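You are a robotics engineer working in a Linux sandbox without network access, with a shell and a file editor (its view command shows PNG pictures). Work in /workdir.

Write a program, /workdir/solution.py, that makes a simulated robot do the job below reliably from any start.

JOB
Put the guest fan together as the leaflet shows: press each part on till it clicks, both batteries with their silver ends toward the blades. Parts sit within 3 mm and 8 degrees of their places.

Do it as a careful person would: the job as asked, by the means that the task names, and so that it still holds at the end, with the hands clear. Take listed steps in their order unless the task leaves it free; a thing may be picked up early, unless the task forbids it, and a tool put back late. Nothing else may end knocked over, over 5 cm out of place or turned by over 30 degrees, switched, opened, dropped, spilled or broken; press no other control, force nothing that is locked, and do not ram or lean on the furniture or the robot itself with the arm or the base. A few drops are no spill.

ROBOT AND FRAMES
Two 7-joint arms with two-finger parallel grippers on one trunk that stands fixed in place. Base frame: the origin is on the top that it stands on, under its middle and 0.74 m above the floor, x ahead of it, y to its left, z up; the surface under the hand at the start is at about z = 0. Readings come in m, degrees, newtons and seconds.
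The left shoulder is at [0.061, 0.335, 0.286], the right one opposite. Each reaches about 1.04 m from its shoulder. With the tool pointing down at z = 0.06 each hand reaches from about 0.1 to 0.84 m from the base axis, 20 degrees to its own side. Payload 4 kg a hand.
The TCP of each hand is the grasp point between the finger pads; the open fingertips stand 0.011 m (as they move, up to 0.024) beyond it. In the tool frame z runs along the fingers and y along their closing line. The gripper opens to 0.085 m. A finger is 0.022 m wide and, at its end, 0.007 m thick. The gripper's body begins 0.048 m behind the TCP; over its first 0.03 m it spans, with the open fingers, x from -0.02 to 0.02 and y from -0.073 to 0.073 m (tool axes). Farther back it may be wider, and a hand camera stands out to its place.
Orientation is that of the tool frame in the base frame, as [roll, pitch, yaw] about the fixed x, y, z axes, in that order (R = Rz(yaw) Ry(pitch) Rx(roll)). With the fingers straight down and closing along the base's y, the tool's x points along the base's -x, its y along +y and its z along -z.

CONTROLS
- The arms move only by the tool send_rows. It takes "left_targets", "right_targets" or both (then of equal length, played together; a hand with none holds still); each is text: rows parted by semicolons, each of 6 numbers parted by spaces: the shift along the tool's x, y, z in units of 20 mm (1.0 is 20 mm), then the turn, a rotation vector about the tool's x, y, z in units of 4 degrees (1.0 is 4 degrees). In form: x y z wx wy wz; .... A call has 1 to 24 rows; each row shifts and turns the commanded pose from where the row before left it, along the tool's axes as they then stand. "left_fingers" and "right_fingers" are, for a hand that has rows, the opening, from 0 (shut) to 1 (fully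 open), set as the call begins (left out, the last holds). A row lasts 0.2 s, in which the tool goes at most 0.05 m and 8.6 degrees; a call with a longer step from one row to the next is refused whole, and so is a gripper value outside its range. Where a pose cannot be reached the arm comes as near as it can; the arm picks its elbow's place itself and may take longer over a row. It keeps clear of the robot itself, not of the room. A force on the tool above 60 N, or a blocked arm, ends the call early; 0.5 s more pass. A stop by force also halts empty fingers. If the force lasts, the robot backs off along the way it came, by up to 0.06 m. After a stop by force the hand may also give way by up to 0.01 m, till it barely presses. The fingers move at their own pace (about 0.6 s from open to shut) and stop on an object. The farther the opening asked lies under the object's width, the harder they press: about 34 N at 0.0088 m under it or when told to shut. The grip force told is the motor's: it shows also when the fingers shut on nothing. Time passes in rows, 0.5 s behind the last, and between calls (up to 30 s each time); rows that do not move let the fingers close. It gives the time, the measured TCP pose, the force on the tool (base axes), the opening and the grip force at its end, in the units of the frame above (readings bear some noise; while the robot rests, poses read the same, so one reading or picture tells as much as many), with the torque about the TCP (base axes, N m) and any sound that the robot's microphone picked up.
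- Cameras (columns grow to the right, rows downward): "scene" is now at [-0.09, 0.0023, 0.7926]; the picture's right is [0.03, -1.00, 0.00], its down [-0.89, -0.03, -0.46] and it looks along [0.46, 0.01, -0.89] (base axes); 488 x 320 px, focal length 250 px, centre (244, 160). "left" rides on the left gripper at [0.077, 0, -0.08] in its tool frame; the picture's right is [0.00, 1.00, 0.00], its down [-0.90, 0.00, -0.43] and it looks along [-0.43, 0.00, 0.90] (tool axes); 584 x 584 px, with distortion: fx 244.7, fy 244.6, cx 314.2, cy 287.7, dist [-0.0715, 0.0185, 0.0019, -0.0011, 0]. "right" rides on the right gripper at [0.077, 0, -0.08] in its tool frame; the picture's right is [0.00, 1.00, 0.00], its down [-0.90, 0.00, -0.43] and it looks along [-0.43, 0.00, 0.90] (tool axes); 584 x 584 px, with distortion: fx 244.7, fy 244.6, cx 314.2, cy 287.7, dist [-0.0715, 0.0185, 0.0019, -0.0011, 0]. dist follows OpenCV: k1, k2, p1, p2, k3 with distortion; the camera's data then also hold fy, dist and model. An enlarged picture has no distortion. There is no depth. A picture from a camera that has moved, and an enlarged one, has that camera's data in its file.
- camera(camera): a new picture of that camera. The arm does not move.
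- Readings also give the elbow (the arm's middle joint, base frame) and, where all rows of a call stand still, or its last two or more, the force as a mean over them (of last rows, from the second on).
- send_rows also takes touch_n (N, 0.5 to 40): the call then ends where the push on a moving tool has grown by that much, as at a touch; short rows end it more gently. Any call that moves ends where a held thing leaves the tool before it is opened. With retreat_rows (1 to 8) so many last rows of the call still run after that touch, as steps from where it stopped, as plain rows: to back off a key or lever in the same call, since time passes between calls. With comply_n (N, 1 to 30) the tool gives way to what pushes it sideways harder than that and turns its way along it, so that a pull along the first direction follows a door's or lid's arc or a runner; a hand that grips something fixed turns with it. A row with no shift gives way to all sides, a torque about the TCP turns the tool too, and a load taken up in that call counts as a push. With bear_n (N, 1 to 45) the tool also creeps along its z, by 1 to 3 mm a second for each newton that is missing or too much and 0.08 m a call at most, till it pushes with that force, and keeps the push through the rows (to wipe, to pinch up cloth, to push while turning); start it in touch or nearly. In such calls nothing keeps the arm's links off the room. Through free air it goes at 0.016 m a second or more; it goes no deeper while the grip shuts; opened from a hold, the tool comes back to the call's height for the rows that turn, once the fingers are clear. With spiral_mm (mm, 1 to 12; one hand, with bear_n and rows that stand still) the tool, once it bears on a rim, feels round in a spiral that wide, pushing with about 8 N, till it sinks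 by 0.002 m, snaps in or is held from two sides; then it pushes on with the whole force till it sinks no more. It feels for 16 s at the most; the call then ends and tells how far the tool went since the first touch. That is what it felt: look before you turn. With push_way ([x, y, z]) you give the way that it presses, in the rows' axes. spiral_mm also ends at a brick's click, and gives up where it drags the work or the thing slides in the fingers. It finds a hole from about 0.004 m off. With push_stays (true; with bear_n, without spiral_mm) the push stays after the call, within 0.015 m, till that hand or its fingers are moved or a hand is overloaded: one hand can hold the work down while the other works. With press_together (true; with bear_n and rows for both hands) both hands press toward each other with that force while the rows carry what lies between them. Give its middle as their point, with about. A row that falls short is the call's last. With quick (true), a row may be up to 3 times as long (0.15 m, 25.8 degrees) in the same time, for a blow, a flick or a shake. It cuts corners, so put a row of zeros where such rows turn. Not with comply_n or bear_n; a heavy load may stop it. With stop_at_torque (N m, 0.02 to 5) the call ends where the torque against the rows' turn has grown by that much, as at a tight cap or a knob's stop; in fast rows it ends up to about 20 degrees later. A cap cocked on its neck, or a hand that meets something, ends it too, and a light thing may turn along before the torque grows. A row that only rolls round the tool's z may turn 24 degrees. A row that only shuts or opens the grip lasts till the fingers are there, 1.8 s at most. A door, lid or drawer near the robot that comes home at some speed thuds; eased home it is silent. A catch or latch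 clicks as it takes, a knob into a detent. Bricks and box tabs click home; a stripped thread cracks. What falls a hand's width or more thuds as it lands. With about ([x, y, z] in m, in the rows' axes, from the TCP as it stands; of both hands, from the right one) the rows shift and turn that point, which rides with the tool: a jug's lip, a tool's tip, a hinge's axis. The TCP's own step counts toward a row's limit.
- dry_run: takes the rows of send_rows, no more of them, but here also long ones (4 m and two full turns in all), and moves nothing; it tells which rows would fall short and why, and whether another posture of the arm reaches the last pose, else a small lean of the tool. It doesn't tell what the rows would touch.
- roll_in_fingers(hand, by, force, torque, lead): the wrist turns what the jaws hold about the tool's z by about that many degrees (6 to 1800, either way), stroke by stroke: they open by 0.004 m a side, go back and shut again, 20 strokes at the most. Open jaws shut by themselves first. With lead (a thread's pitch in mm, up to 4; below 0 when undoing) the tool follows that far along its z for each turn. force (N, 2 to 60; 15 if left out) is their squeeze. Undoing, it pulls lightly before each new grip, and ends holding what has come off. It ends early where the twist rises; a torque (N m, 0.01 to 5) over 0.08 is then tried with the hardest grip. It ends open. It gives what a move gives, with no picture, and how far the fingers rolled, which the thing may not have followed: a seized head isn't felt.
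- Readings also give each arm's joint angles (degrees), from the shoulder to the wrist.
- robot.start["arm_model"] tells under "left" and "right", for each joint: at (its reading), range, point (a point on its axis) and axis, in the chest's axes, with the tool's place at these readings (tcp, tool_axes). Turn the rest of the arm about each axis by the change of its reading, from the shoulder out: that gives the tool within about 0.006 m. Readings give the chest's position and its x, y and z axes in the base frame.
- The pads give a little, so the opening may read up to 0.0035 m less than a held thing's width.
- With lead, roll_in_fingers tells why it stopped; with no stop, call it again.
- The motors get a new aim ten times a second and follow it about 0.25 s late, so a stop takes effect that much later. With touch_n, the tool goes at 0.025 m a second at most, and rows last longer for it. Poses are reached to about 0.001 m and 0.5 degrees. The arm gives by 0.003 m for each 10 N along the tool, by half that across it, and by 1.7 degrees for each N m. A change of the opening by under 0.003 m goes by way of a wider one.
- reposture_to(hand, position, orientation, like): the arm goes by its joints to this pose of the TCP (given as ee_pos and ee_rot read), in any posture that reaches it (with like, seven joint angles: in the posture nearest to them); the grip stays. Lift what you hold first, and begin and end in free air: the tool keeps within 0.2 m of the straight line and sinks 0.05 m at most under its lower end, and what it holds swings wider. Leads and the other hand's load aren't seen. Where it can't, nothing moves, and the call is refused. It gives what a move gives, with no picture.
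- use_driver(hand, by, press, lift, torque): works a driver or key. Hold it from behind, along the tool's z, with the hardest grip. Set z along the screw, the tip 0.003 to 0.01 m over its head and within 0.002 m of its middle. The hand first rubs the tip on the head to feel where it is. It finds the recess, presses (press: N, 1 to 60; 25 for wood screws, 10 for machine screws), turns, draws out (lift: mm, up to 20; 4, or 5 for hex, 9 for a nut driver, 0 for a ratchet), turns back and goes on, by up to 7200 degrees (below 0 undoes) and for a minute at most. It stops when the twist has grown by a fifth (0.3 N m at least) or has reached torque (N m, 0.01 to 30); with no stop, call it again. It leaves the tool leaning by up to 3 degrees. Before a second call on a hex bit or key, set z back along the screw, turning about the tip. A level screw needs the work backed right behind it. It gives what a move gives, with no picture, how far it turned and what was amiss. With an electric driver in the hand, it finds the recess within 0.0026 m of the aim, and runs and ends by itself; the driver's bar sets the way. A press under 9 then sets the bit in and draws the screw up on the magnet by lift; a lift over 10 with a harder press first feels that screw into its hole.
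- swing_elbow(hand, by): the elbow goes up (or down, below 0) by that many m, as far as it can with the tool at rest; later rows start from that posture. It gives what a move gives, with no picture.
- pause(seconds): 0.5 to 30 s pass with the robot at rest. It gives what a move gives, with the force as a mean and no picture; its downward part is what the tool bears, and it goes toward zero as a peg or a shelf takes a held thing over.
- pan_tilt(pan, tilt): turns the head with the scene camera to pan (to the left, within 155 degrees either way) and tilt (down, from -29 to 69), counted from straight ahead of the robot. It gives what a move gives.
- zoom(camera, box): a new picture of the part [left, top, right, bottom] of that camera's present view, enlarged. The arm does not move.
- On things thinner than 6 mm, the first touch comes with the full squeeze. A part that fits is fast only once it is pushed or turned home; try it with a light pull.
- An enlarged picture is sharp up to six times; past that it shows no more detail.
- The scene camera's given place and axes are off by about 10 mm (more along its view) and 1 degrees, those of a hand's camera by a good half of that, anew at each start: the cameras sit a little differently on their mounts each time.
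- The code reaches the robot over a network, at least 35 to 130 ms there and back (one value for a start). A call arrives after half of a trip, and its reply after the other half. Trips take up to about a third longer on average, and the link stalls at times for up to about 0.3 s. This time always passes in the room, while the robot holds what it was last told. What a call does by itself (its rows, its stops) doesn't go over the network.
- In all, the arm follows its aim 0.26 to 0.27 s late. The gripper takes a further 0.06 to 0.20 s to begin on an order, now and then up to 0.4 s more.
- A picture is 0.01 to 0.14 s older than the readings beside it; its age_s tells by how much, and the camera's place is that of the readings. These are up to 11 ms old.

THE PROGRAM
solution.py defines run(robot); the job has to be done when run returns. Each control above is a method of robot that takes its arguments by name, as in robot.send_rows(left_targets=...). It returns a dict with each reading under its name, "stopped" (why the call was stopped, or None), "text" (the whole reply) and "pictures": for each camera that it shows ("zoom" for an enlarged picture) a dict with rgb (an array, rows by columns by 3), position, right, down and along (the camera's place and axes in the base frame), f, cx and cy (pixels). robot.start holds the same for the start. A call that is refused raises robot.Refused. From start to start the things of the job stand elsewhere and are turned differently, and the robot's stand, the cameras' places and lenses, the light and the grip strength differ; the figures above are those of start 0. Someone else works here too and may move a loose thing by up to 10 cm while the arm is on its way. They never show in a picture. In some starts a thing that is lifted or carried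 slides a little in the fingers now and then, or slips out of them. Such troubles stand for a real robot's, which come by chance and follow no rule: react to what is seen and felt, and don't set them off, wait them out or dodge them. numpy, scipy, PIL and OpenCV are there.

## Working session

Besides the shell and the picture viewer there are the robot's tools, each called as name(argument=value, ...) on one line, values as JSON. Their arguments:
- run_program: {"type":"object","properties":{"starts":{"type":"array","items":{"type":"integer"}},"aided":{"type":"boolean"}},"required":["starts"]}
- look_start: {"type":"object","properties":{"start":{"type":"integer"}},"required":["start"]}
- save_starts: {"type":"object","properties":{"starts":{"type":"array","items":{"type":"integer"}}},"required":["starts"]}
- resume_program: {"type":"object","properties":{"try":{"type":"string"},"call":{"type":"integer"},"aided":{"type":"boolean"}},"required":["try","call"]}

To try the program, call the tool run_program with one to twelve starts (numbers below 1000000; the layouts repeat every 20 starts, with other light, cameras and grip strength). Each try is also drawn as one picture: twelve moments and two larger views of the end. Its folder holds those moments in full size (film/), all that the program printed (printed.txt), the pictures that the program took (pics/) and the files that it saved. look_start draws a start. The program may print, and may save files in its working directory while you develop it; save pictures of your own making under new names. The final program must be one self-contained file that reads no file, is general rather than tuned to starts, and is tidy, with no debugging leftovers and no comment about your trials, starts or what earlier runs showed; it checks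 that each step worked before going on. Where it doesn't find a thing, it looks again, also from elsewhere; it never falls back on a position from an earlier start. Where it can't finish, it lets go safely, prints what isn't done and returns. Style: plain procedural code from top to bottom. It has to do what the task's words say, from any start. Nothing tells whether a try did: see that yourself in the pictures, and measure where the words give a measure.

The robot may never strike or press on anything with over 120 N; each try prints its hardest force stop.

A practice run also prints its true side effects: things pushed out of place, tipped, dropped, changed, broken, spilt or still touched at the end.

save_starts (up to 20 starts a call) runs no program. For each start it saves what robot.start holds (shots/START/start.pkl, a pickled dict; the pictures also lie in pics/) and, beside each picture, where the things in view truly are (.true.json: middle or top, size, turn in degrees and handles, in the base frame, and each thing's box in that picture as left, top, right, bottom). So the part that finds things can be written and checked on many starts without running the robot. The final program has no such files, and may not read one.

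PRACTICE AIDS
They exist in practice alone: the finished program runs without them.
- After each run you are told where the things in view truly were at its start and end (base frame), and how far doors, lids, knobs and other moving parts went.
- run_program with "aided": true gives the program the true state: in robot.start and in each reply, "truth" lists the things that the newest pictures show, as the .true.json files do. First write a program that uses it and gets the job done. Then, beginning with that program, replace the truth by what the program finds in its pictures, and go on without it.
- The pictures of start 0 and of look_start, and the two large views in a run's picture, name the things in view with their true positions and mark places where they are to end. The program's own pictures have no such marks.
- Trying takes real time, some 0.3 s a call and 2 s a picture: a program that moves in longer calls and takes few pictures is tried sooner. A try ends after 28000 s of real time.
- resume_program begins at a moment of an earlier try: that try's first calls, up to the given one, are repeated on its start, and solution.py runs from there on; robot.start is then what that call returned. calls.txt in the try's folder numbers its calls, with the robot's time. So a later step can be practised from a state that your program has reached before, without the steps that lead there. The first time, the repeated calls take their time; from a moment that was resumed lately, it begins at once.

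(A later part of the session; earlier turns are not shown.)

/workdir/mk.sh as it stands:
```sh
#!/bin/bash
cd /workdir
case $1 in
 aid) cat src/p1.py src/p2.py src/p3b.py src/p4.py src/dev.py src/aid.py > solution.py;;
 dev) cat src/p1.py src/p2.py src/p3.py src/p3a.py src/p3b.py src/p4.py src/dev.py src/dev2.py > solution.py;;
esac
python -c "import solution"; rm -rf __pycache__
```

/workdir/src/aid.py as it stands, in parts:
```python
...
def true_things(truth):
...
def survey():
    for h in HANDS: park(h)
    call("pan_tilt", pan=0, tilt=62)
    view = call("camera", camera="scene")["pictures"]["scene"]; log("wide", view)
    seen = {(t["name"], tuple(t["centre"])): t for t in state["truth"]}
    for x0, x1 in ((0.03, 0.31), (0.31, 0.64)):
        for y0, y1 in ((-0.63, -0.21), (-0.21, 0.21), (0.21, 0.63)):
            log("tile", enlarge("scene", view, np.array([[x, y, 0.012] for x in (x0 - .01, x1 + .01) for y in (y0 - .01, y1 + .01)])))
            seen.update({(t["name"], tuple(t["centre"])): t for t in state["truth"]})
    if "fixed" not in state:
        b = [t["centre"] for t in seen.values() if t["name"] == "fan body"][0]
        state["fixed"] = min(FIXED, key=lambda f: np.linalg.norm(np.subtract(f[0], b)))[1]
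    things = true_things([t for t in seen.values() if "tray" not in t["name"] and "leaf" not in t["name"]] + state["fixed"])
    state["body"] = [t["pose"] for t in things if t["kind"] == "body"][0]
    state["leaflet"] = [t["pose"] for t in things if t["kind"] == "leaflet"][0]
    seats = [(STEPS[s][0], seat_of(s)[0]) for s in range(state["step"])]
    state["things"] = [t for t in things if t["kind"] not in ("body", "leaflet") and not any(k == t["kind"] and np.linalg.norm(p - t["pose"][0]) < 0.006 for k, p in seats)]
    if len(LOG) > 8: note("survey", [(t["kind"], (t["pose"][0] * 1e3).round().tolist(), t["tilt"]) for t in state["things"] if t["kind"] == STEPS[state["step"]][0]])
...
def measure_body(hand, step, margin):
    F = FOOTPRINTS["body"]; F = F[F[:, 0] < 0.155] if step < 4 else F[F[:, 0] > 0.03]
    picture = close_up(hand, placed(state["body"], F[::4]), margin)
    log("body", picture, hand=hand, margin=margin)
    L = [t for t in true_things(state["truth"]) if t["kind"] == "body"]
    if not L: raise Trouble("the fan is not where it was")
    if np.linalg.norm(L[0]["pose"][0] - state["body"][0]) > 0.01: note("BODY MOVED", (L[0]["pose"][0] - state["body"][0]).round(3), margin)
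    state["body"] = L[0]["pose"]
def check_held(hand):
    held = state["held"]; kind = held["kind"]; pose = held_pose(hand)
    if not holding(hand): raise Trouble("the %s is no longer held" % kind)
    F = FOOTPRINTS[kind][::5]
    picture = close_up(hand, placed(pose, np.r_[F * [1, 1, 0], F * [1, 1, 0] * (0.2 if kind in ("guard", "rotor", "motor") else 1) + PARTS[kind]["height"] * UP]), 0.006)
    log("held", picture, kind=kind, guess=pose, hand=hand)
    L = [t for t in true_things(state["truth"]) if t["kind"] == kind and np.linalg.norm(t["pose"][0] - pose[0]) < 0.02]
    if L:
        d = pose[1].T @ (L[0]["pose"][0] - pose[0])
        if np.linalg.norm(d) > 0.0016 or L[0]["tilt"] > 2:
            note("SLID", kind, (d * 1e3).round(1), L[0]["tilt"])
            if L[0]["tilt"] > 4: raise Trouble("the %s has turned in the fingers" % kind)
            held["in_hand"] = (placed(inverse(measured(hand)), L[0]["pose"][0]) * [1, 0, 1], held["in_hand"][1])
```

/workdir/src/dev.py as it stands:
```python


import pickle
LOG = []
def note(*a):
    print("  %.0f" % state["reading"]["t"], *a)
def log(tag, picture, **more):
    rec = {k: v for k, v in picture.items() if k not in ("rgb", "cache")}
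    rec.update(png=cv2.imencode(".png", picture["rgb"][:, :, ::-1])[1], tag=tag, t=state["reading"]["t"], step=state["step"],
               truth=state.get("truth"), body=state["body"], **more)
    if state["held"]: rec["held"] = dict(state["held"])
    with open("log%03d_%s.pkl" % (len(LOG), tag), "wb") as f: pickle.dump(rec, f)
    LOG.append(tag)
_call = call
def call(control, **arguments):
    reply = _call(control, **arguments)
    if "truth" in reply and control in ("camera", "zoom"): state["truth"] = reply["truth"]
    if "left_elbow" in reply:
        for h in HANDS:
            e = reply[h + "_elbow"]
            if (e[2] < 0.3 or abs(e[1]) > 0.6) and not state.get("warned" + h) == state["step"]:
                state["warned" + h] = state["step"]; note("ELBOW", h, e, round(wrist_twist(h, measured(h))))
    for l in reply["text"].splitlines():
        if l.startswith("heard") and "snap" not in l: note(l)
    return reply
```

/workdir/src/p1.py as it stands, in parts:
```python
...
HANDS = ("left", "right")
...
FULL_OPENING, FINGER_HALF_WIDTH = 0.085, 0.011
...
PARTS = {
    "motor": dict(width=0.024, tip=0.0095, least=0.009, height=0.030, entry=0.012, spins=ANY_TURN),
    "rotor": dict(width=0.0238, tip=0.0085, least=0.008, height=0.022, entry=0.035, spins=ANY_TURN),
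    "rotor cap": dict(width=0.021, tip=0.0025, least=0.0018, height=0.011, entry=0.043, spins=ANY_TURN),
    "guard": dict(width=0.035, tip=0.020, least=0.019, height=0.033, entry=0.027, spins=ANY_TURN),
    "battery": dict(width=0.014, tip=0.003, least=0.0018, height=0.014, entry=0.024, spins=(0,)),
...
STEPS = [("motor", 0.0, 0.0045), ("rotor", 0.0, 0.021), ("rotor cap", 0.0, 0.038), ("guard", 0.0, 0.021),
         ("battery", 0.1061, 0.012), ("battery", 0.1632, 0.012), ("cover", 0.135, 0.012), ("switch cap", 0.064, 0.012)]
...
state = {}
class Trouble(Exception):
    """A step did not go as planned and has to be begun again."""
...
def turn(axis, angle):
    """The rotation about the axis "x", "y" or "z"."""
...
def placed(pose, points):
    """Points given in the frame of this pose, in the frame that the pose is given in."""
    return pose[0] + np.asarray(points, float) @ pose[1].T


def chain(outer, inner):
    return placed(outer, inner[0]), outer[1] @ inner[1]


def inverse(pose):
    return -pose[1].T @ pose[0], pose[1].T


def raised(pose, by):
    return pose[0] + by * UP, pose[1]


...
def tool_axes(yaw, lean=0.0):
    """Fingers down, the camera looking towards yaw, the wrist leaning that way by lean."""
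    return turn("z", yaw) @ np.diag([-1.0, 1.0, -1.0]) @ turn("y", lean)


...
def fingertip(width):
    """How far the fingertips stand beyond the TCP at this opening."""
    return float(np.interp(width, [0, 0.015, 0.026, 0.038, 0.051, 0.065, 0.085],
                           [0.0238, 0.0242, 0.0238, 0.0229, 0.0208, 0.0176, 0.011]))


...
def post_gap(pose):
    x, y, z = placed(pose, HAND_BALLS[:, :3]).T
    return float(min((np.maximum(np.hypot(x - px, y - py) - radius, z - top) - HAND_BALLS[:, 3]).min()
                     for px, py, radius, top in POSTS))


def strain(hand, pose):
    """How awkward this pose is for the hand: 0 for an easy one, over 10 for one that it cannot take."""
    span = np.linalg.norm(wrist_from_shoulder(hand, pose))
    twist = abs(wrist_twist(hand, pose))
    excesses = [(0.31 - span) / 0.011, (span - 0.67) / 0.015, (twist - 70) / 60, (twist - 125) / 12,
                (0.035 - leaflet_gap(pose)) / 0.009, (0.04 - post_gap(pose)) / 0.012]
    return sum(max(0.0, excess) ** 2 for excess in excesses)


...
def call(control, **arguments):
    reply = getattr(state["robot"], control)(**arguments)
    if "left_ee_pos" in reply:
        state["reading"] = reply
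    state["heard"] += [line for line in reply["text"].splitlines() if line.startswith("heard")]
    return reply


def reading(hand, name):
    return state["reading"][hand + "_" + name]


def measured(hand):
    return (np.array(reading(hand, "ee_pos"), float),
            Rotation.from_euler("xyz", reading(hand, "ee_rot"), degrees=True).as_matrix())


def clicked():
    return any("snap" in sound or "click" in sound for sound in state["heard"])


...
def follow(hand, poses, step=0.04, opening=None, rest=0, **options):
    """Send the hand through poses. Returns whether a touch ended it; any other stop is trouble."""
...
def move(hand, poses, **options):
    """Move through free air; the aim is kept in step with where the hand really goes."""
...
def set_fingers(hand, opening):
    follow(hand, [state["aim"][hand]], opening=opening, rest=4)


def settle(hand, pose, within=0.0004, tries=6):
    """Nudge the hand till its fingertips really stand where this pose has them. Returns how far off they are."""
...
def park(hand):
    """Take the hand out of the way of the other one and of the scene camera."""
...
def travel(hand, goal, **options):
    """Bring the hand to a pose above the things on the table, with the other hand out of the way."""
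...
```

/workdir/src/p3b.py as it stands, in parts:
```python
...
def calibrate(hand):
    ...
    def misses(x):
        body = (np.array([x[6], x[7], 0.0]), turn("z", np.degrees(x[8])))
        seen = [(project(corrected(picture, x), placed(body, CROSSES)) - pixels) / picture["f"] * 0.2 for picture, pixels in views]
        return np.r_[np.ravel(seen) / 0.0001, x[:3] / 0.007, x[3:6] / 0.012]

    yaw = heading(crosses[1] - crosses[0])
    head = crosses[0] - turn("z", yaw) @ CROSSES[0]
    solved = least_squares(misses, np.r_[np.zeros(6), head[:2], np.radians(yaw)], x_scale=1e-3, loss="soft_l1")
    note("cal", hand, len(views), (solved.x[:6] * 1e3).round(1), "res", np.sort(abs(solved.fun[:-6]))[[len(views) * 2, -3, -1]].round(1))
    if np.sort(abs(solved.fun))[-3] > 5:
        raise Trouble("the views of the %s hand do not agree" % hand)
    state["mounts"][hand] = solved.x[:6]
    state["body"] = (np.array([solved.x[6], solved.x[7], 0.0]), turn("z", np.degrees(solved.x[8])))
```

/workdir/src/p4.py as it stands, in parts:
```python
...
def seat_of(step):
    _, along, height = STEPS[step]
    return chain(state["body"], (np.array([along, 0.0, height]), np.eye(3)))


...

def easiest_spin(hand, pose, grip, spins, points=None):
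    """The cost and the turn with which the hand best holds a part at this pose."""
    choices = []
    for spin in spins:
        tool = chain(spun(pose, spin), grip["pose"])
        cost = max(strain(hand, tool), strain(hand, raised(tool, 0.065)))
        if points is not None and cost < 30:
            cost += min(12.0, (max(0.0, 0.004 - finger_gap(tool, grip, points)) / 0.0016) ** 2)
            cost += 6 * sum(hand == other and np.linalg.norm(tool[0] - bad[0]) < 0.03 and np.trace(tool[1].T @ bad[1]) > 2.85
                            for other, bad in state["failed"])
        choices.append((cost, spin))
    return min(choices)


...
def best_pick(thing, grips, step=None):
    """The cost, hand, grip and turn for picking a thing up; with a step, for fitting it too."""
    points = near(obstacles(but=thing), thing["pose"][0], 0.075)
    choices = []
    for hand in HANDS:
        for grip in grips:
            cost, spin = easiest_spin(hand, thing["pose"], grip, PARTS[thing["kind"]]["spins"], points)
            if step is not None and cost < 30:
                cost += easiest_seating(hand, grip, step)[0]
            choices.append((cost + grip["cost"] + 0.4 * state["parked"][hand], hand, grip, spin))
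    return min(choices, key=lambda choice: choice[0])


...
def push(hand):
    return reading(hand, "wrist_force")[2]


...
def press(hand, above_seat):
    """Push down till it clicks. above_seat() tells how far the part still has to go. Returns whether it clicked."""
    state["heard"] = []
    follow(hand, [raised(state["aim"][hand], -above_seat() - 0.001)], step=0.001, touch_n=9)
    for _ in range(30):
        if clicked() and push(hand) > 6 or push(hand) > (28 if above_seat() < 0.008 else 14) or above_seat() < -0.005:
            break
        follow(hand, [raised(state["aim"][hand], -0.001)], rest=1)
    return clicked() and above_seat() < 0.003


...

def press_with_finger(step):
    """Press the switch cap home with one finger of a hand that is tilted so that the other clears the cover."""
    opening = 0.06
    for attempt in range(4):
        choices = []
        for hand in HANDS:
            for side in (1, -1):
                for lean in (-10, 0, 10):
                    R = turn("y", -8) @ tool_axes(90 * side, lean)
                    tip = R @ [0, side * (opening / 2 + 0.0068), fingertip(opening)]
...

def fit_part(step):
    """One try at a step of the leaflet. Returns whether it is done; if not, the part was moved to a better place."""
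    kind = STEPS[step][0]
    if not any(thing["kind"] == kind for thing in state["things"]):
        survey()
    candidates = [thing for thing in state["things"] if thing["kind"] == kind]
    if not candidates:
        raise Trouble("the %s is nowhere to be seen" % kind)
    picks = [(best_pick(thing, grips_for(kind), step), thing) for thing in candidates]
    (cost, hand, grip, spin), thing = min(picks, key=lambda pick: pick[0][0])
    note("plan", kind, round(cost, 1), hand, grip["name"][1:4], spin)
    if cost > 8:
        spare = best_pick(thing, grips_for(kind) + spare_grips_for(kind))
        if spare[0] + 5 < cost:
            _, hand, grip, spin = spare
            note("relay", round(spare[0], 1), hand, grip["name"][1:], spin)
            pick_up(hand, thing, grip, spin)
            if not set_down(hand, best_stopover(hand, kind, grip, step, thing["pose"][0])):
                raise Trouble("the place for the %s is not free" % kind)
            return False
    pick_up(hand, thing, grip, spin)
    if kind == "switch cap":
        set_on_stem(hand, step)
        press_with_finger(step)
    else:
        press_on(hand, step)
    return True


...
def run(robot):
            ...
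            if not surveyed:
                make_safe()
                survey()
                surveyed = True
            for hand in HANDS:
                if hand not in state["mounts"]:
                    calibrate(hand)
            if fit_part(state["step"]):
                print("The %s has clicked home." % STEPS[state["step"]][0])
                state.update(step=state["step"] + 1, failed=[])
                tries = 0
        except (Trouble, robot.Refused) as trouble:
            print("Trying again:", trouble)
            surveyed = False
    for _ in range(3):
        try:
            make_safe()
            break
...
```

View /workdir/m.png

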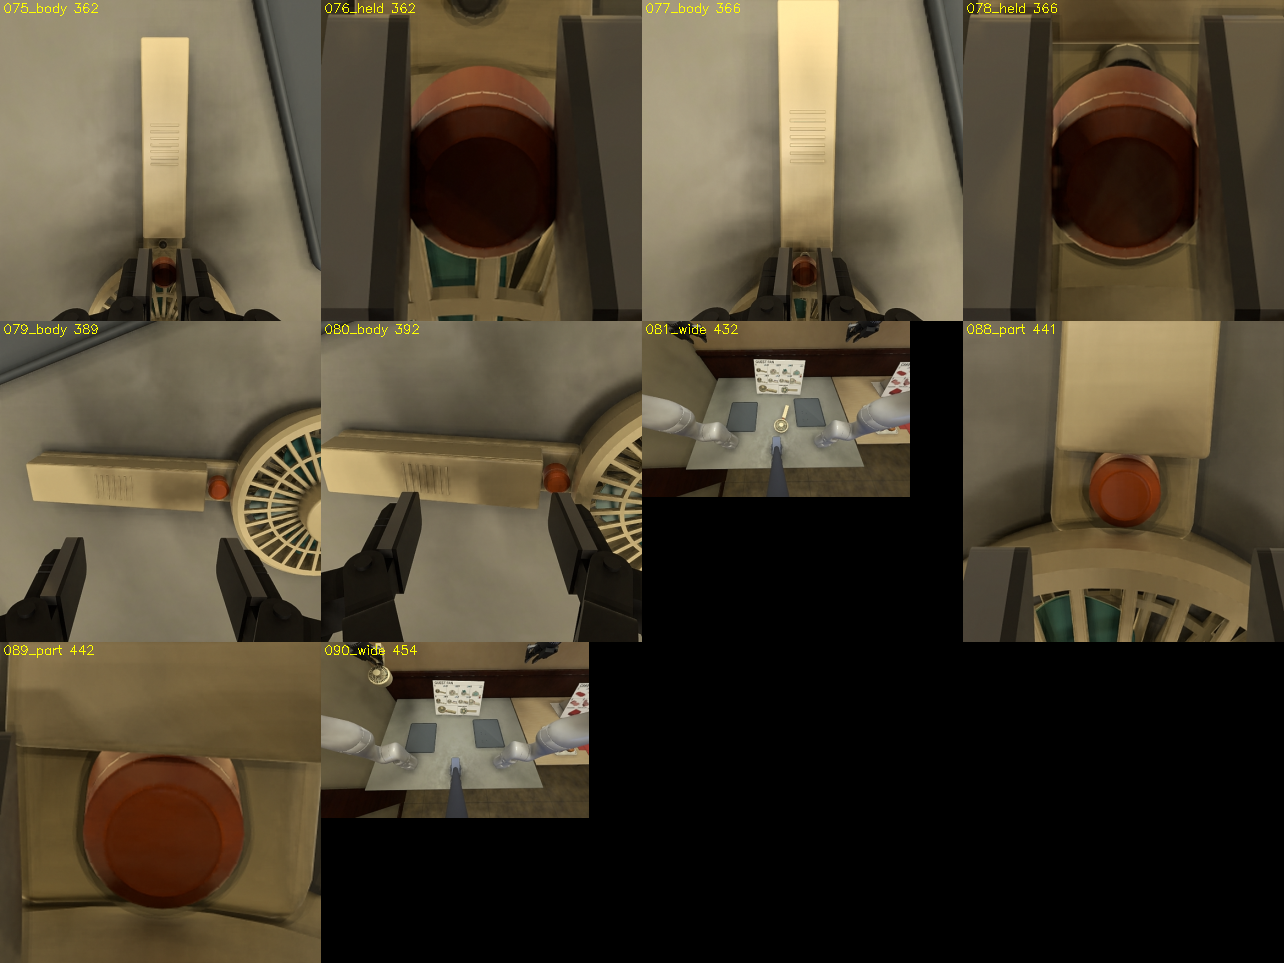

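```bash
cd /workdir && cat > src/x4.py <<'EOF'

def run(robot):
    state.update(robot=robot, reading=robot.start, heard=[], parked=dict.fromkeys(HANDS, False), leaflet=None, body=None, things=[], held=None, failed=[], step=7, mounts={})
    state["aim"] = {hand: measured(hand) for hand in HANDS}
    h=min(HANDS,key=lambda h:measured(h)[0][2])
    r=call('camera',camera='scene');b=[t for t in true_things(r['truth']) if t['kind']=='body'][0]['pose']
    for i in range(22):
        follow(h,[raised(state['aim'][h],-0.0015)],rest=1)
        t=chain(inverse(b),measured(h));w=0.06;side=-np.sign(t[1][0,1])
        print(i,(placed(t,[0,side*(w/2+0.0068),fingertip(w)])*1e3).round(1),reading(h,'wrist_force'),reading(h,'gripper_width'),reading(h,'finger_force'),state['heard'])
        if i in(8,12,16,20): call('zoom',camera=h,box=[200,200,480,480])
        if push(h)>30 or state['heard']: break
EOF
cat src/p1.py src/p2.py src/p3b.py src/p4.py src/dev.py src/aid.py src/x4.py > solution.py
```

```text
(no output)
```

resume_program(try="017_start42", call=315, aided=true)

```text
start 42: the program ran to its end; ended at 416 s after 27 calls; force stops 0; side effects: guest fan cover is still touched; guest fan key is still touched; picture: runs/018_start42/film.png
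truly, at the start (base frame, m): fan body middle [0.246, -0.062, 0.013], turned -18.0 degrees; fan motor middle [0.196, 0.06, 0.015], turned 146.0 degrees; five-blade rotor middle [0.218, 0.323, 0.016], turned -105.0 degrees; rotor cap middle [0.455, 0.269, 0.006], turned 112.0 degrees; fan guard middle [0.342, 0.296, 0.021], turned -90.0 degrees; blue battery middle [0.217, -0.292, 0.012], turned -152.0 degrees; blue battery middle [0.213, -0.336, 0.012], turned 7.0 degrees; battery cover middle [0.368, -0.227, 0.014], turned 39.0 degrees; switch cap middle [0.307, -0.301, 0.011], turned 65.0 degrees; guest fan leaflet middle [0.602, -0.03, 0.133], turned -93.0 degrees; fan head tray middle [0.277, 0.286, 0.006], turned -90.0 degrees; fan handle tray middle [0.312, -0.286, 0.006], turned -89.0 degrees
truly, at the end (base frame, m): fan body middle [0.249, -0.062, 0.013], turned -18.0 degrees; fan motor middle [0.18, -0.04, 0.019], turned 147.0 degrees; five-blade rotor middle [0.181, -0.042, 0.032], turned -76.0 degrees; rotor cap middle [0.18, -0.04, 0.044], turned 42.0 degrees; fan guard middle [0.18, -0.04, 0.037], turned -152.0 degrees; battery cover middle [0.308, -0.082, 0.021], turned 162.0 degrees; switch cap middle [0.242, -0.06, 0.019], turned 164.0 degrees; fan handle tray middle [0.312, -0.286, 0.006], turned -89.0 degrees; guest fan leaflet middle [0.602, -0.03, 0.133], turned -93.0 degrees; fan head tray middle [0.277, 0.286, 0.006], turned -90.0 degrees
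0 [64.7 -0.2 37.9] [0.6, 1.1, 0.4] 0.0604 0.1 []
1 [64.8  0.1 36.8] [0.3, 0.2, 0.3] 0.0604 0.0 []
2 [65.2 -1.1 34.7] [0.4, 0.2, 0.5] 0.0604 0.1 []
3 [65.8 -0.7 32.8] [-0.8, 0.2, 0.7] 0.0604 0.0 []
4 [65.9 -0.6 31.7] [0.0, 0.7, -0.9] 0.0604 0.2 []
5 [64.8 -0.7 30.8] [-0.4, 0.1, 0.1] 0.0604 0.0 []
6 [65.1 -0.5 28.4] [0.8, 0.5, -0.1] 0.0604 0.1 []
7 [65.1 -0.4 27.4] [-0.1, 0.6, 0.1] 0.0604 0.2 []
8 [65.4 -0.9 26.2] [0.2, 0.7, -1.1] 0.0604 0.0 []
9 [65.3 -0.7 25. ] [-0.2, -0.5, 0.2] 0.0604 0.0 []
10 [65.1 -1.4 24.6] [0.2, -0.5, 2.3] 0.0607 0.8 []
11 [65.7 -0.9 23.8] [-0.1, -0.5, 4.7] 0.0607 0.3 []
12 [65.6 -1.  23.4] [-0.3, 1.0, 5.2] 0.0607 1.5 []
13 [64.9 -1.  22.9] [-1.7, 0.8, 6.8] 0.061 2.4 []
14 [64.6 -1.3 21.8] [-2.6, 0.9, 9.7] 0.0615 2.6 []
15 [64.4 -1.7 21.5] [-3.5, 2.6, 11.3] 0.0613 4.8 []
16 [64.8 -1.8 21.2] [-5.3, 2.5, 14.2] 0.0613 6.2 []
17 [64.4 -1.9 20.6] [-3.8, 3.7, 18.4] 0.0622 8.1 []
18 [64.6 -2.  20.4] [-5.7, 4.8, 21.1] 0.0622 9.2 []
19 [64.8 -2.3 20.2] [-4.1, 5.6, 22.8] 0.0624 11.7 []
20 [64.8 -2.4 19.8] [-4.3, 5.0, 26.3] 0.0628 12.6 []
21 [65.  -2.3 19.6] [-5.8, 4.6, 29.2] 0.0628 13.7 []
```

```bash
cd /workdir && cat > src/x4.py <<'EOF'

def run(robot):
    state.update(robot=robot, reading=robot.start, heard=[], parked=dict.fromkeys(HANDS, False), leaflet=None, body=None, things=[], held=None, failed=[], step=7, mounts={})
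    state["aim"] = {hand: measured(hand) for hand in HANDS}
    h=min(HANDS,key=lambda h:measured(h)[0][2]);state['parked'][HANDS[1-HANDS.index(h)]]=True
    r=call('camera',camera=h);T=true_things(r['truth']);b=[t for t in T if t['kind']=='body'][0]['pose']
    print([(t['kind'],(placed(inverse(b),t['pose'][0])*1e3).round(1)) for t in T])
    for name,R,tip,u in [('edge',tool_axes(-90),[0,0,0.0238],0.0645),('edge',tool_axes(-90),[0,0,0.0238],0.0635)]:
        tool=chain(b,(np.array([u,0,0.024])-R@tip,R))
        travel(h,raised(tool,0.05),opening=0);move(h,[raised(tool,0.014)],step=0.01);settle(h,raised(tool,0.014))
        for i in range(22):
            follow(h,[raised(state['aim'][h],-0.0012)],rest=1)
            t=chain(inverse(b),measured(h));f=b[1].T@reading(h,'wrist_force')
            if np.linalg.norm(f)>1.8: print(i,(placed(t,tip)*1e3).round(1),f.round(1),reading(h,'gripper_width'),state['heard'])
            if push(h)>18 or state['heard']: break
        call('zoom',camera=h,box=[240,220,390,370])
        move(h,[raised(tool,0.05)],step=0.01)
        if state['heard']: break
    print([(t['kind'],(placed(inverse(b),t['pose'][0])*1e3).round(1)) for t in true_things(call('camera',camera=h)['truth'])])
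EOF
cat src/p1.py src/p2.py src/p3b.py src/p4.py src/dev.py src/aid.py src/x4.py > solution.py
```

```text
(no output)
```

resume_program(try="017_start42", call=306, aided=true)

```text
start 42: the program ran to its end; ended at 410 s after 24 calls; force stops 0; side effects: none; picture: runs/019_start42/film.png
truly, at the start (base frame, m): fan body middle [0.246, -0.062, 0.013], turned -18.0 degrees; fan motor middle [0.196, 0.06, 0.015], turned 146.0 degrees; five-blade rotor middle [0.218, 0.323, 0.016], turned -105.0 degrees; rotor cap middle [0.455, 0.269, 0.006], turned 112.0 degrees; fan guard middle [0.342, 0.296, 0.021], turned -90.0 degrees; blue battery middle [0.217, -0.292, 0.012], turned -152.0 degrees; blue battery middle [0.213, -0.336, 0.012], turned 7.0 degrees; battery cover middle [0.368, -0.227, 0.014], turned 39.0 degrees; switch cap middle [0.307, -0.301, 0.011], turned 65.0 degrees; guest fan leaflet middle [0.602, -0.03, 0.133], turned -93.0 degrees; fan head tray middle [0.277, 0.286, 0.006], turned -90.0 degrees; fan handle tray middle [0.312, -0.286, 0.006], turned -89.0 degrees
truly, at the end (base frame, m): fan body middle [0.244, -0.06, 0.013], turned -19.0 degrees; five-blade rotor middle [0.176, -0.039, 0.032], turned -76.0 degrees; fan guard middle [0.175, -0.036, 0.037], turned -153.0 degrees; battery cover middle [0.303, -0.079, 0.021], turned 162.0 degrees; switch cap middle [0.236, -0.057, 0.019], turned 164.0 degrees; fan handle tray middle [0.312, -0.286, 0.006], turned -89.0 degrees; guest fan leaflet middle [0.602, -0.03, 0.133], turned -93.0 degrees; fan head tray middle [0.277, 0.286, 0.006], turned -90.0 degrees
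[('body', array([0., 0., 0.])), ('motor', array([ 0.1, -0.4,  4. ])), ('rotor', array([ 0.4, -0.4, 21. ])), ('guard', array([ 0.1, -0.4, 21. ])), ('battery', array([106.3,  -0.6,  12. ])), ('battery', array([163.3,  -1. ,  12. ])), ('cover', array([134.8,  -0.8,  12. ])), ('switch cap', array([64.3, -0.6, 13. ])), ('tray', array([ 205.1, -194.5,    0. ])), ('leaflet', array([308.1, 113.4,   0. ])), ('tray', array([ -4.9, 338.6,   0. ]))]
7 [64.5  0.1 29.6] [1.1 0.2 3. ] 0.0001 []
8 [64.8 -0.4 29. ] [-0.4 -0.4  3. ] 0.0001 []
9 [65.4 -0.5 28.2] [2.2 0.5 5.1] 0.0001 []
11 [65.2  0.1 25.5] [1.9 0.7 4.8] 0.0001 []
12 [65.2 -0.  25.3] [0.5 1.3 6. ] 0.0001 []
13 [65.2 -0.  25.2] [0.8 1.5 9.7] 0.0001 []
14 [65.3 -0.  25.1] [ 0.1  2.3 10.9] 0.0001 []
15 [65.3 -0.1 25. ] [-0.8  2.6 13.6] 0.0001 []
16 [65.3 -0.1 24.9] [-0.7  3.9 16.5] 0.0001 []
17 [65.4 -0.2 24.8] [-1.6  4.2 18.2] 0.0001 []
  410 heard: pop
[('body', array([-1.9,  0.6,  0. ])), ('motor', array([-2.4,  0.9,  4. ])), ('rotor', array([-2.2,  0.9, 21. ])), ('guard', array([-2.4,  0.9, 21. ])), ('battery', array([104.1,  -0.2,  12. ])), ('battery', array([161.4,  -1.6,  12. ])), ('cover', array([132.6,  -0.5,  12. ])), ('switch cap', array([62.1, -0.2, 13. ])), ('tray', array([ 205.1, -194.5,    0. ])), ('leaflet', array([308.1, 113.4,   0. ])), ('tray', array([ -4.9, 338.6,   0. ]))]
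```

```bash
cd /workdir && python - <<'EOF'
s=open('src/x4.py').read()
s=s.replace("[('edge',tool_axes(-90),[0,0,0.0238],0.0645),('edge',tool_axes(-90),[0,0,0.0238],0.0635)]","[('a',tool_axes(0,50),[-0.011,0,0.0238],0.0635)]")
open('src/x4.py','w').write(s)
open('src/x5.py','w').write(s.replace("tool_axes(0,50),[-0.011,0,0.0238],0.0635","tool_axes(180,31),[-0.011,0,0.0238],0.0625"))
EOF
cat src/p1.py src/p2.py src/p3b.py src/p4.py src/dev.py src/aid.py src/x4.py > solution.py
```

```text
(no output)
```

resume_program(try="017_start42", call=306, aided=true)

```text
start 42: the program ran to its end; ended at 408 s after 24 calls; force stops 0; side effects: none; picture: runs/020_start42/film.png
truly, at the start (base frame, m): fan body middle [0.246, -0.062, 0.013], turned -18.0 degrees; fan motor middle [0.196, 0.06, 0.015], turned 146.0 degrees; five-blade rotor middle [0.218, 0.323, 0.016], turned -105.0 degrees; rotor cap middle [0.455, 0.269, 0.006], turned 112.0 degrees; fan guard middle [0.342, 0.296, 0.021], turned -90.0 degrees; blue battery middle [0.217, -0.292, 0.012], turned -152.0 degrees; blue battery middle [0.213, -0.336, 0.012], turned 7.0 degrees; battery cover middle [0.368, -0.227, 0.014], turned 39.0 degrees; switch cap middle [0.307, -0.301, 0.011], turned 65.0 degrees; guest fan leaflet middle [0.602, -0.03, 0.133], turned -93.0 degrees; fan head tray middle [0.277, 0.286, 0.006], turned -90.0 degrees; fan handle tray middle [0.312, -0.286, 0.006], turned -89.0 degrees
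truly, at the end (base frame, m): fan body middle [0.246, -0.06, 0.013], turned -18.0 degrees; fan motor middle [0.177, -0.038, 0.019], turned 147.0 degrees; five-blade rotor middle [0.178, -0.041, 0.032], turned -76.0 degrees; fan guard middle [0.177, -0.038, 0.037], turned -152.0 degrees; battery cover middle [0.305, -0.08, 0.021], turned 162.0 degrees; fan handle tray middle [0.312, -0.286, 0.006], turned -89.0 degrees; guest fan leaflet middle [0.602, -0.03, 0.133], turned -93.0 degrees; fan head tray middle [0.277, 0.286, 0.006], turned -90.0 degrees
[('body', array([0., 0., 0.])), ('motor', array([ 0.1, -0.4,  4. ])), ('rotor', array([ 0.4, -0.4, 21. ])), ('guard', array([ 0.1, -0.4, 21. ])), ('cover', array([134.8,  -0.8,  12. ])), ('switch cap', array([64.3, -0.6, 13. ])), ('tray', array([ 205.1, -194.5,    0. ])), ('leaflet', array([308.1, 113.4,   0. ])), ('tray', array([ -4.9, 338.6,   0. ]))]
11 [63.5 -0.4 25.2] [-0.9  0.   3.5] 0.0 []
12 [63.5 -0.4 25.1] [ 0.  -0.1  5.1] 0.0 []
13 [63.4 -0.6 25. ] [-0.8  0.9  6.5] 0.0 []
14 [63.5 -0.6 24.8] [-0.1  1.1  8.3] 0.0 []
15 [63.3 -0.8 24.7] [ 0.3  0.7 11.3] 0.0 []
16 [63.3 -0.8 24.7] [ 0.2  2.  12.8] 0.0 []
17 [63.9 -0.7 24.1] [ 0.9  0.1 15.1] 0.0 ['heard: snap']
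[('body', array([0., 0., 0.])), ('motor', array([ 0.1, -0.4,  4. ])), ('rotor', array([ 0.4, -0.4, 21. ])), ('guard', array([ 0.1, -0.4, 21. ])), ('cover', array([134.8,  -0.8,  12. ])), ('tray', array([ 205.1, -194.5,    0. ])), ('leaflet', array([308.1, 113.4,   0. ])), ('tray', array([ -4.9, 338.6,   0. ]))]
```

```bash
cd /workdir && cat src/p1.py src/p2.py src/p3b.py src/p4.py src/dev.py src/aid.py src/x5.py > solution.py
```

```text
(no output)
```

resume_program(try="017_start42", call=306, aided=true)

```text
start 42: the program crashed; ended at 408 s after 23 calls; force stops 0; side effects: guest fan key is still touched; picture: runs/021_start42/film.png
truly, at the start (base frame, m): fan body middle [0.246, -0.062, 0.013], turned -18.0 degrees; fan motor middle [0.196, 0.06, 0.015], turned 146.0 degrees; five-blade rotor middle [0.218, 0.323, 0.016], turned -105.0 degrees; rotor cap middle [0.455, 0.269, 0.006], turned 112.0 degrees; fan guard middle [0.342, 0.296, 0.021], turned -90.0 degrees; blue battery middle [0.217, -0.292, 0.012], turned -152.0 degrees; blue battery middle [0.213, -0.336, 0.012], turned 7.0 degrees; battery cover middle [0.368, -0.227, 0.014], turned 39.0 degrees; switch cap middle [0.307, -0.301, 0.011], turned 65.0 degrees; guest fan leaflet middle [0.602, -0.03, 0.133], turned -93.0 degrees; fan head tray middle [0.277, 0.286, 0.006], turned -90.0 degrees; fan handle tray middle [0.312, -0.286, 0.006], turned -89.0 degrees
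truly, at the end (base frame, m): fan body middle [0.246, -0.06, 0.013], turned -18.0 degrees; fan motor middle [0.177, -0.038, 0.019], turned 147.0 degrees; five-blade rotor middle [0.178, -0.041, 0.032], turned -76.0 degrees; fan guard middle [0.177, -0.038, 0.037], turned -152.0 degrees; battery cover middle [0.305, -0.08, 0.021], turned 162.0 degrees; switch cap middle [0.238, -0.058, 0.019], turned 164.0 degrees; fan handle tray middle [0.312, -0.286, 0.006], turned -89.0 degrees; fan head tray middle [0.277, 0.286, 0.006], turned -90.0 degrees; guest fan leaflet middle [0.602, -0.03, 0.133], turned -93.0 degrees
[('body', array([0., 0., 0.])), ('motor', array([ 0.1, -0.4,  4. ])), ('rotor', array([ 0.4, -0.4, 21. ])), ('guard', array([ 0.1, -0.4, 21. ])), ('cover', array([134.8,  -0.8,  12. ])), ('switch cap', array([64.3, -0.6, 13. ])), ('tray', array([ 205.1, -194.5,    0. ])), ('leaflet', array([308.1, 113.4,   0. ])), ('tray', array([ -4.9, 338.6,   0. ]))]
12 [62.9 -0.2 25.1] [0.4 1.4 3.2] 0.0 []
Traceback (most recent call last):
  File "solution.py", line 935, in run
    follow(h,[raised(state['aim'][h],-0.0012)],rest=1)
    ~~~~~~^^^^^^^^^^^^^^^^^^^^^^^^^^^^^^^^^^^^^^^^^^^^
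  File "solution.py", line 219, in follow
    raise Trouble(stopped)
<run_path>.Trouble: stopped in row 1 (left hand): the arm was blocked (arm near the robot's body); the commanded pose is now the measured one
```

```bash
cd /workdir && python - <<'EOF'
s=open('src/p1.py').read()
s=s.replace("(0.04 - post_gap(pose)) / 0.012]","(0.045 - post_gap(pose)) / 0.008]")
open('src/p1.py','w').write(s)
s=open('src/p4.py').read()
i=s.index("def press_with_finger(step):");j=s.index("def fit_part(step):")
s=s[:i]+'''def best_poke(step):
    """The cost, the hand and its pose relative to the seat for pressing the switch cap with a corner of the shut fingers."""
    choices = []
    for yaw, lean, along in ((180, 36, -0.0007), (180, 30, -0.0018), (0, -33, -0.0012), (0, 51, -0.0004)):
        for roll in (-15, 0, 15):
            R = turn("x", roll) @ tool_axes(yaw, lean)
            corner = R @ [-np.sign(lean) * FINGER_HALF_WIDTH, 0, fingertip(0.0)]
            touch = (np.array([along, 0, PARTS["switch cap"]["height"]]) - corner, R)
            tool = chain(seat_of(step), touch)
            for hand in HANDS:
                cost = max(strain(hand, tool), strain(hand, raised(tool, 0.07))) + 0.4 * state["parked"][hand]
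                choices.append((cost + abs(roll) / 8 + (lean < 0) + 200 * abs(along) + 6 * failures(hand, tool), hand, touch))
    return min(choices, key=lambda choice: choice[0])


def poke_home(step):
    """Press the switch cap home where it stands on its stem."""
    cost, hand, touch = best_poke(step)
    note("poke", round(cost, 1), hand, touch[1][:, 2].round(2))
    state["failed"].append((hand, chain(seat_of(step), touch)))
    travel(hand, raised(chain(seat_of(step), touch), 0.07), opening=0.0)
    for shift in (0.0, 0.0008, -0.0008):
        before = seat_of(step)[0]
        measure_body(hand, step, 0.025)
        if np.linalg.norm(seat_of(step)[0] - before) > 0.01:
            state["failed"].pop()
            raise Trouble("the fan has moved")
        move(hand, [raised(chain(seat_of(step), touch), 0.07)], step=0.01)
        move(hand, [raised(chain(seat_of(step), touch), 0.016)], step=0.005, touch_n=5)
        measure_body(hand, step, 0.004)
        tool = chain(seat_of(step), (touch[0] + [shift, 0, 0], touch[1]))
        move(hand, [raised(tool, 0.012)], step=0.005)
        settle(hand, raised(tool, 0.012))
        home = press(hand, lambda: measured(hand)[0][2] - tool[0][2])
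        move(hand, [raised(state["aim"][hand], 0.025)], step=0.008)
        move(hand, [raised(tool, 0.07)], step=0.02)
        if home:
            return
    raise Trouble("the switch cap does not click")


'''+s[j:]
s=s.replace('''            cost += 6 * sum(hand == other and np.linalg.norm(tool[0] - bad[0]) < 0.03 and np.trace(tool[1].T @ bad[1]) > 2.85
                            for other, bad in state["failed"])
''','''            cost += 6 * failures(hand, tool)
''')
s=s.replace('''def easiest_spin(''','''def failures(hand, tool):
    """How often this hand has failed in about this pose during the present step."""
    return sum(hand == other and np.linalg.norm(tool[0] - bad[0]) < 0.03 and np.trace(tool[1].T @ bad[1]) > 2.85
               for other, bad in state["failed"])


def easiest_spin(''')
s=s.replace('''    picks = [(best_pick''','''    if kind == "switch cap" and any(np.linalg.norm((thing["pose"][0] - seat_of(step)[0])[:2]) < 0.009 for thing in candidates):
        poke_home(step)
        return True
    picks = [(best_pick''')
s=s.replace("        press_with_finger(step)\n","        poke_home(step)\n")
s=s.replace('''    for hand in HANDS:
        park(hand)


def run''','''    for hand in HANDS:
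        if state["aim"][hand][0][2] < 0.08:
            follow(hand, [raised(state["aim"][hand], 0.012)], step=0.005)
            set_fingers(hand, reading(hand, "gripper_width") + 0.012 * (reading(hand, "gripper_width") > 0.005))
        park(hand)


def run''')
s=s.replace('''                print("The %s has clicked home." % STEPS[state["step"]][0])\n''','')
s=s.replace('''    note("plan", kind, round(cost, 1), hand, grip["name"][1:4], spin)''','''    if cost > 4: note("plan", kind, round(cost, 1), hand, grip["name"][1:4], spin)''')
s=s.replace('''    return clicked() and above_seat() < 0.003''','''    if not clicked() or abs(above_seat()) > 0.0016: note("press", STEPS[state["step"]][0], clicked(), round(above_seat() * 1e3, 1), reading(hand, "wrist_force"))
    return clicked() and above_seat() < 0.003''')
open('src/p4.py','w').write(s)
s=open('src/p3b.py').read()
s=s.replace('    note("cal", hand','    if len(views) < 8 or np.sort(abs(solved.fun))[-3] > 3: note("cal", hand')
open('src/p3b.py','w').write(s)
s=open('src/aid.py').read()
s=s.replace("np.linalg.norm(d) > 0.0016 or L[0][\"tilt\"] > 2","np.linalg.norm(d) > 0.002 or L[0][\"tilt\"] > 3").replace('if L[0]["tilt"] > 4','if L[0]["tilt"] > 6')
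s=s.replace('''not any(k == t["kind"] and np.linalg.norm(p - t["pose"][0]) < 0.006 for k, p in seats)''','''not any(k == t["kind"] and np.linalg.norm(p - t["pose"][0]) < 0.006 for k, p in seats)''')
open('src/aid.py','w').write(s)
EOF
./mk.sh aid
```

```text
(no output)
```

run_program(starts=[40,45,47,49,51,52], aided=true)

```text
start 40: the program ran to its end; ended at 450 s after 351 calls; force stops 0; side effects: none; picture: runs/022_start40/film.png
truly, at the start (base frame, m): fan body middle [0.274, 0.043, 0.013], turned -12.0 degrees; fan motor middle [0.2, 0.162, 0.015], turned -36.0 degrees; five-blade rotor middle [0.301, 0.343, 0.016], turned -105.0 degrees; rotor cap middle [0.451, 0.095, 0.006], turned 92.0 degrees; fan guard middle [0.436, 0.305, 0.021], turned -90.0 degrees; blue battery middle [0.361, -0.285, 0.012], turned -111.0 degrees; blue battery middle [0.466, -0.041, 0.007], turned -99.0 degrees; battery cover middle [0.31, -0.097, 0.009], turned -30.0 degrees; switch cap middle [0.46, -0.112, 0.006], turned 24.0 degrees; guest fan leaflet middle [0.626, -0.011, 0.133], turned -91.0 degrees; fan head tray middle [0.371, 0.295, 0.006], turned -90.0 degrees; fan handle tray middle [0.335, -0.306, 0.006], turned -92.0 degrees
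truly, at the end (base frame, m): fan body middle [0.273, 0.042, 0.013], turned -11.0 degrees; fan motor middle [0.201, 0.056, 0.019], turned -176.0 degrees; five-blade rotor middle [0.199, 0.055, 0.032], turned -161.0 degrees; rotor cap middle [0.201, 0.056, 0.044], turned 49.0 degrees; fan guard middle [0.202, 0.056, 0.037], turned -161.0 degrees; blue battery middle [0.362, 0.025, 0.019], turned -11.0 degrees; battery cover middle [0.334, 0.03, 0.021], turned -11.0 degrees; switch cap middle [0.264, 0.044, 0.018], turned 80.0 degrees
Trying again: the battery is not where it was
  298 survey [('battery', [460.0, 29.0, 0.0], 0)]
  409 poke 0.9 right [ 0.5  -0.   -0.87]
The fan is put together.

start 45: the program ran to its end; ended at 385 s after 306 calls; force stops 0; side effects: none; picture: runs/022_start45/film.png
truly, at the start (base frame, m): fan body middle [0.196, 0.05, 0.013], turned -90.0 degrees; fan motor middle [0.2, 0.393, 0.02], turned 119.0 degrees; five-blade rotor middle [0.38, 0.182, 0.011], turned -151.0 degrees; rotor cap middle [0.147, 0.352, 0.006], turned -138.0 degrees; fan guard middle [0.303, 0.395, 0.021], turned -163.0 degrees; blue battery middle [0.416, 0.018, 0.007], turned 47.0 degrees; blue battery middle [0.348, -0.138, 0.012], turned 50.0 degrees; battery cover middle [0.419, -0.215, 0.014], turned 76.0 degrees; switch cap middle [0.294, -0.3, 0.011], turned -71.0 degrees; fan handle tray middle [0.312, -0.226, 0.006], turned -91.0 degrees; guest fan leaflet middle [0.597, 0.061, 0.133], turned -93.0 degrees; fan head tray middle [0.321, 0.345, 0.006], turned -90.0 degrees
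truly, at the end (base frame, m): fan body middle [0.197, 0.049, 0.013], turned -90.0 degrees; fan motor middle [0.197, 0.121, 0.019], turned 75.0 degrees; five-blade rotor middle [0.197, 0.118, 0.032], turned -90.0 degrees; fan guard middle [0.197, 0.121, 0.037], turned 121.0 degrees; blue battery middle [0.197, 0.015, 0.019], turned -90.0 degrees; blue battery middle [0.197, -0.042, 0.019], turned -90.0 degrees; battery cover middle [0.197, -0.013, 0.021], turned 90.0 degrees
  139 plan rotor cap 16.4 right (0, -15, 0.003) 300
  313 plan switch cap 6.6 left (0, 0, 0.006) 285
  344 poke 1.6 right [ 0.54  0.   -0.84]
The fan is put together.

start 47: the program ran to its end; ended at 436 s after 338 calls; force stops 0; side effects: none; picture: runs/022_start47/film.png
truly, at the start (base frame, m): fan body middle [0.304, -0.048, 0.013], turned -91.0 degrees; fan motor middle [0.112, -0.003, 0.015], turned 71.0 degrees; five-blade rotor middle [0.204, 0.326, 0.016], turned -90.0 degrees; rotor cap middle [0.232, 0.126, 0.006], turned -21.0 degrees; fan guard middle [0.346, 0.236, 0.021], turned -144.0 degrees; blue battery middle [0.403, -0.094, 0.007], turned -47.0 degrees; blue battery middle [0.29, -0.254, 0.012], turned 85.0 degrees; battery cover middle [0.375, -0.377, 0.014], turned -31.0 degrees; guest fan leaflet middle [0.542, 0.057, 0.133], turned -91.0 degrees; fan handle tray middle [0.321, -0.322, 0.006], turned -94.0 degrees; fan head tray middle [0.272, 0.289, 0.006], turned -90.0 degrees
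truly, at the end (base frame, m): fan body middle [0.304, -0.051, 0.013], turned -91.0 degrees; five-blade rotor middle [0.308, 0.023, 0.032], turned 30.0 degrees; fan guard middle [0.305, 0.022, 0.037], turned -91.0 degrees; blue battery middle [0.303, -0.084, 0.02], turned -91.0 degrees; battery cover middle [0.303, -0.113, 0.021], turned 89.0 degrees
  76 plan motor 7.4 right (0, -15, 0.003) 105
Trying again: the rotor cap is not where it was
  163 survey [('rotor cap', [182.0, 119.0, 0.0], 0)]
  263 plan battery 7.6 left (180, -10, 0) 0
  341 SLID cover [ 0.2  0.1 -3.2] 2
  345 SLID cover [ 0.7 -0.6 -2.3] 1
  415 poke 0.1 left [ 0.59 -0.   -0.81]
The fan is put together.

start 49: the program ran to its end; ended at 680 s after 483 calls; force stops 0; side effects: none; picture: runs/022_start49/film.png
truly, at the start (base frame, m): fan body middle [0.388, 0.141, 0.013], turned -87.0 degrees; fan motor middle [0.246, 0.193, 0.015], turned 83.0 degrees; five-blade rotor middle [0.28, 0.432, 0.016], turned -25.0 degrees; rotor cap middle [0.298, 0.259, 0.006], turned 172.0 degrees; fan guard middle [0.413, 0.417, 0.021], turned -92.0 degrees; blue battery middle [0.253, 0.077, 0.007], turned 144.0 degrees; blue battery middle [0.28, -0.301, 0.012], turned 161.0 degrees; battery cover middle [0.232, -0.17, 0.014], turned -91.0 degrees; switch cap middle [0.362, -0.146, 0.011], turned 111.0 degrees; fan head tray middle [0.348, 0.409, 0.006], turned -92.0 degrees; fan handle tray middle [0.34, -0.186, 0.006], turned -75.0 degrees; guest fan leaflet middle [0.634, 0.129, 0.133], turned -88.0 degrees
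truly, at the end (base frame, m): fan body middle [0.389, 0.141, 0.013], turned -87.0 degrees; fan motor middle [0.386, 0.214, 0.019], turned 168.0 degrees; five-blade rotor middle [0.384, 0.211, 0.032], turned -117.0 degrees; rotor cap middle [0.386, 0.214, 0.044], turned -148.0 degrees; fan guard middle [0.386, 0.214, 0.037], turned -132.0 degrees; blue battery middle [0.391, 0.108, 0.022], turned -84.0 degrees; blue battery middle [0.278, -0.297, 0.012], turned 162.0 degrees; battery cover middle [0.232, -0.17, 0.014], turned -91.0 degrees
  238 SLID guard [-0.2 -1.2 -9.6] 2
  257 press guard True -2.3 [1.1, -0.7, 8.0]
Trying again: stopped in row 6 (right hand): the held thing left the tool; the commanded pose is now the measured one
  303 survey [('battery', [254.0, 79.0, 0.0], 0), ('battery', [280.0, -301.0, 5.0], 0)]
  324 SLID battery [-0.2  0.1  2. ] 0
Trying again: stopped in row 17 (right hand): the held thing left the tool; the commanded pose is now the measured one
  341 survey [('battery', [391.0, 109.0, 18.0], 84), ('battery', [280.0, -301.0, 5.0], 0)]
  341 plan battery 6.3 left (180, -10, 0.002) 0
  369 SLID battery [ -0.4  -0.3 -14.4] 84
Trying again: the battery has turned in the fingers
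  395 survey [('battery', [391.0, 109.0, 16.0], 84), ('battery', [280.0, -299.0, 5.0], 0)]
  395 plan battery 4.4 left (180, -10, 0.002) 0
Trying again: the left hand touched something on its way
  453 survey [('battery', [391.0, 109.0, 16.0], 86), ('battery', [282.0, -298.0, 5.0], 0)]
  483 SLID battery [ -0.6  -0.3 -14.5] 86
Trying again: the battery has turned in the fingers
  510 survey [('battery', [391.0, 109.0, 15.0], 86), ('battery', [281.0, -299.0, 5.0], 0)]
  510 plan battery 4.4 left (180, -10, 0.002) 0
  539 SLID battery [ -0.9   0.1 -15.2] 86
Trying again: the battery has turned in the fingers
  567 survey [('battery', [391.0, 109.0, 15.0], 86), ('battery', [281.0, -298.0, 5.0], 0)]
  598 SLID battery [  0.    0.7 -15.2] 88
Trying again: the battery has turned in the fingers
  625 survey [('battery', [391.0, 108.0, 14.0], 88), ('battery', [279.0, -298.0, 5.0], 0)]
  653 SLID battery [ -1.    1.1 -15.7] 88
Trying again: the battery has turned in the fingers
Not fitted: battery, battery, cover, switch cap

start 51: the program ran to its end; ended at 213 s after 247 calls; force stops 0; side effects: none; picture: runs/022_start51/film.png
truly, at the start (base frame, m): fan body middle [0.329, 0.083, 0.013], turned 179.0 degrees; fan motor middle [0.526, 0.184, 0.015], turned -133.0 degrees; five-blade rotor middle [0.303, 0.432, 0.016], turned -90.0 degrees; fan guard middle [0.449, 0.439, 0.021], turned 56.0 degrees; blue battery middle [0.502, -0.031, 0.007], turned 11.0 degrees; blue battery middle [0.285, -0.263, 0.012], turned -58.0 degrees; battery cover middle [0.283, -0.143, 0.014], turned 115.0 degrees; fan handle tray middle [0.347, -0.188, 0.006], turned -87.0 degrees; fan head tray middle [0.371, 0.395, 0.006], turned -90.0 degrees; guest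 fan leaflet middle [0.662, 0.171, 0.133], turned -91.0 degrees
truly, at the end (base frame, m): fan body middle [0.328, 0.082, 0.013], turned 179.0 degrees; fan motor middle [0.401, 0.08, 0.019], turned -152.0 degrees; five-blade rotor middle [0.401, 0.077, 0.032], turned -92.0 degrees; fan guard middle [0.449, 0.439, 0.021], turned 56.0 degrees; blue battery middle [0.502, -0.031, 0.007], turned 11.0 degrees; blue battery middle [0.285, -0.263, 0.012], turned -58.0 degrees; battery cover middle [0.283, -0.143, 0.014], turned 115.0 degrees
Trying again: the rotor cap is not where it was
  192 survey []
  193 survey []
Trying again: the rotor cap is nowhere to be seen
  195 survey []
  196 survey []
Trying again: the rotor cap is nowhere to be seen
  198 survey []
  200 survey []
Trying again: the rotor cap is nowhere to be seen
  201 survey []
  203 survey []
Trying again: the rotor cap is nowhere to be seen
  204 survey []
  206 survey []
Trying again: the rotor cap is nowhere to be seen
  208 survey []
  209 survey []
Trying again: the rotor cap is nowhere to be seen
  211 survey []
  212 survey []
Trying again: the rotor cap is nowhere to be seen
Not fitted: rotor cap, guard, battery, battery, cover, switch cap

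start 52: the program ran to its end; ended at 453 s after 349 calls; force stops 0; side effects: none; picture: runs/022_start52/film.png
truly, at the start (base frame, m): fan body middle [0.196, 0.035, 0.013], turned 5.0 degrees; fan motor middle [0.197, 0.21, 0.02], turned 64.0 degrees; five-blade rotor middle [0.252, 0.293, 0.016], turned -91.0 degrees; rotor cap middle [0.285, 0.122, 0.006], turned -71.0 degrees; fan guard middle [0.38, 0.273, 0.021], turned -16.0 degrees; blue battery middle [0.343, -0.325, 0.012], turned -159.0 degrees; blue battery middle [0.333, -0.235, 0.012], turned 7.0 degrees; battery cover middle [0.186, -0.328, 0.012], turned 89.0 degrees; switch cap middle [0.275, -0.261, 0.011], turned -170.0 degrees; guest fan leaflet middle [0.581, -0.087, 0.133], turned -89.0 degrees; fan head tray middle [0.319, 0.254, 0.006], turned -91.0 degrees; fan handle tray middle [0.32, -0.318, 0.006], turned -88.0 degrees
truly, at the end (base frame, m): fan body middle [0.196, 0.033, 0.013], turned 5.0 degrees; fan motor middle [0.123, 0.026, 0.019], turned 83.0 degrees; five-blade rotor middle [0.125, 0.024, 0.032], turned -53.0 degrees; rotor cap middle [0.123, 0.026, 0.044], turned 37.0 degrees; fan guard middle [0.123, 0.027, 0.037], turned 79.0 degrees; blue battery middle [0.229, 0.036, 0.019], turned 5.0 degrees; battery cover middle [0.257, 0.038, 0.021], turned -174.0 degrees
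  285 plan cover 31.0 left (0, 38, 0) 0
  314 SLID cover [ 0.2 -0.7 -0.3] 7
Trying again: the cover has turned in the fingers
  335 survey [('cover', [187.0, -328.0, 3.0], 11)]
  335 plan cover 31.0 left (0, 25, 0) 0
  354 SLID cover [-1.  -0.3  0.1] 6
  358 SLID cover [ 0.5 -0.4 -0. ] 6
  361 SLID cover [-0.2 -0.3 -0.2] 5
  417 poke 2.6 left [-0.78  0.   -0.63]
  423 ELBOW left [0.4802, 0.3675, 0.2945] -138
The fan is put together.
```

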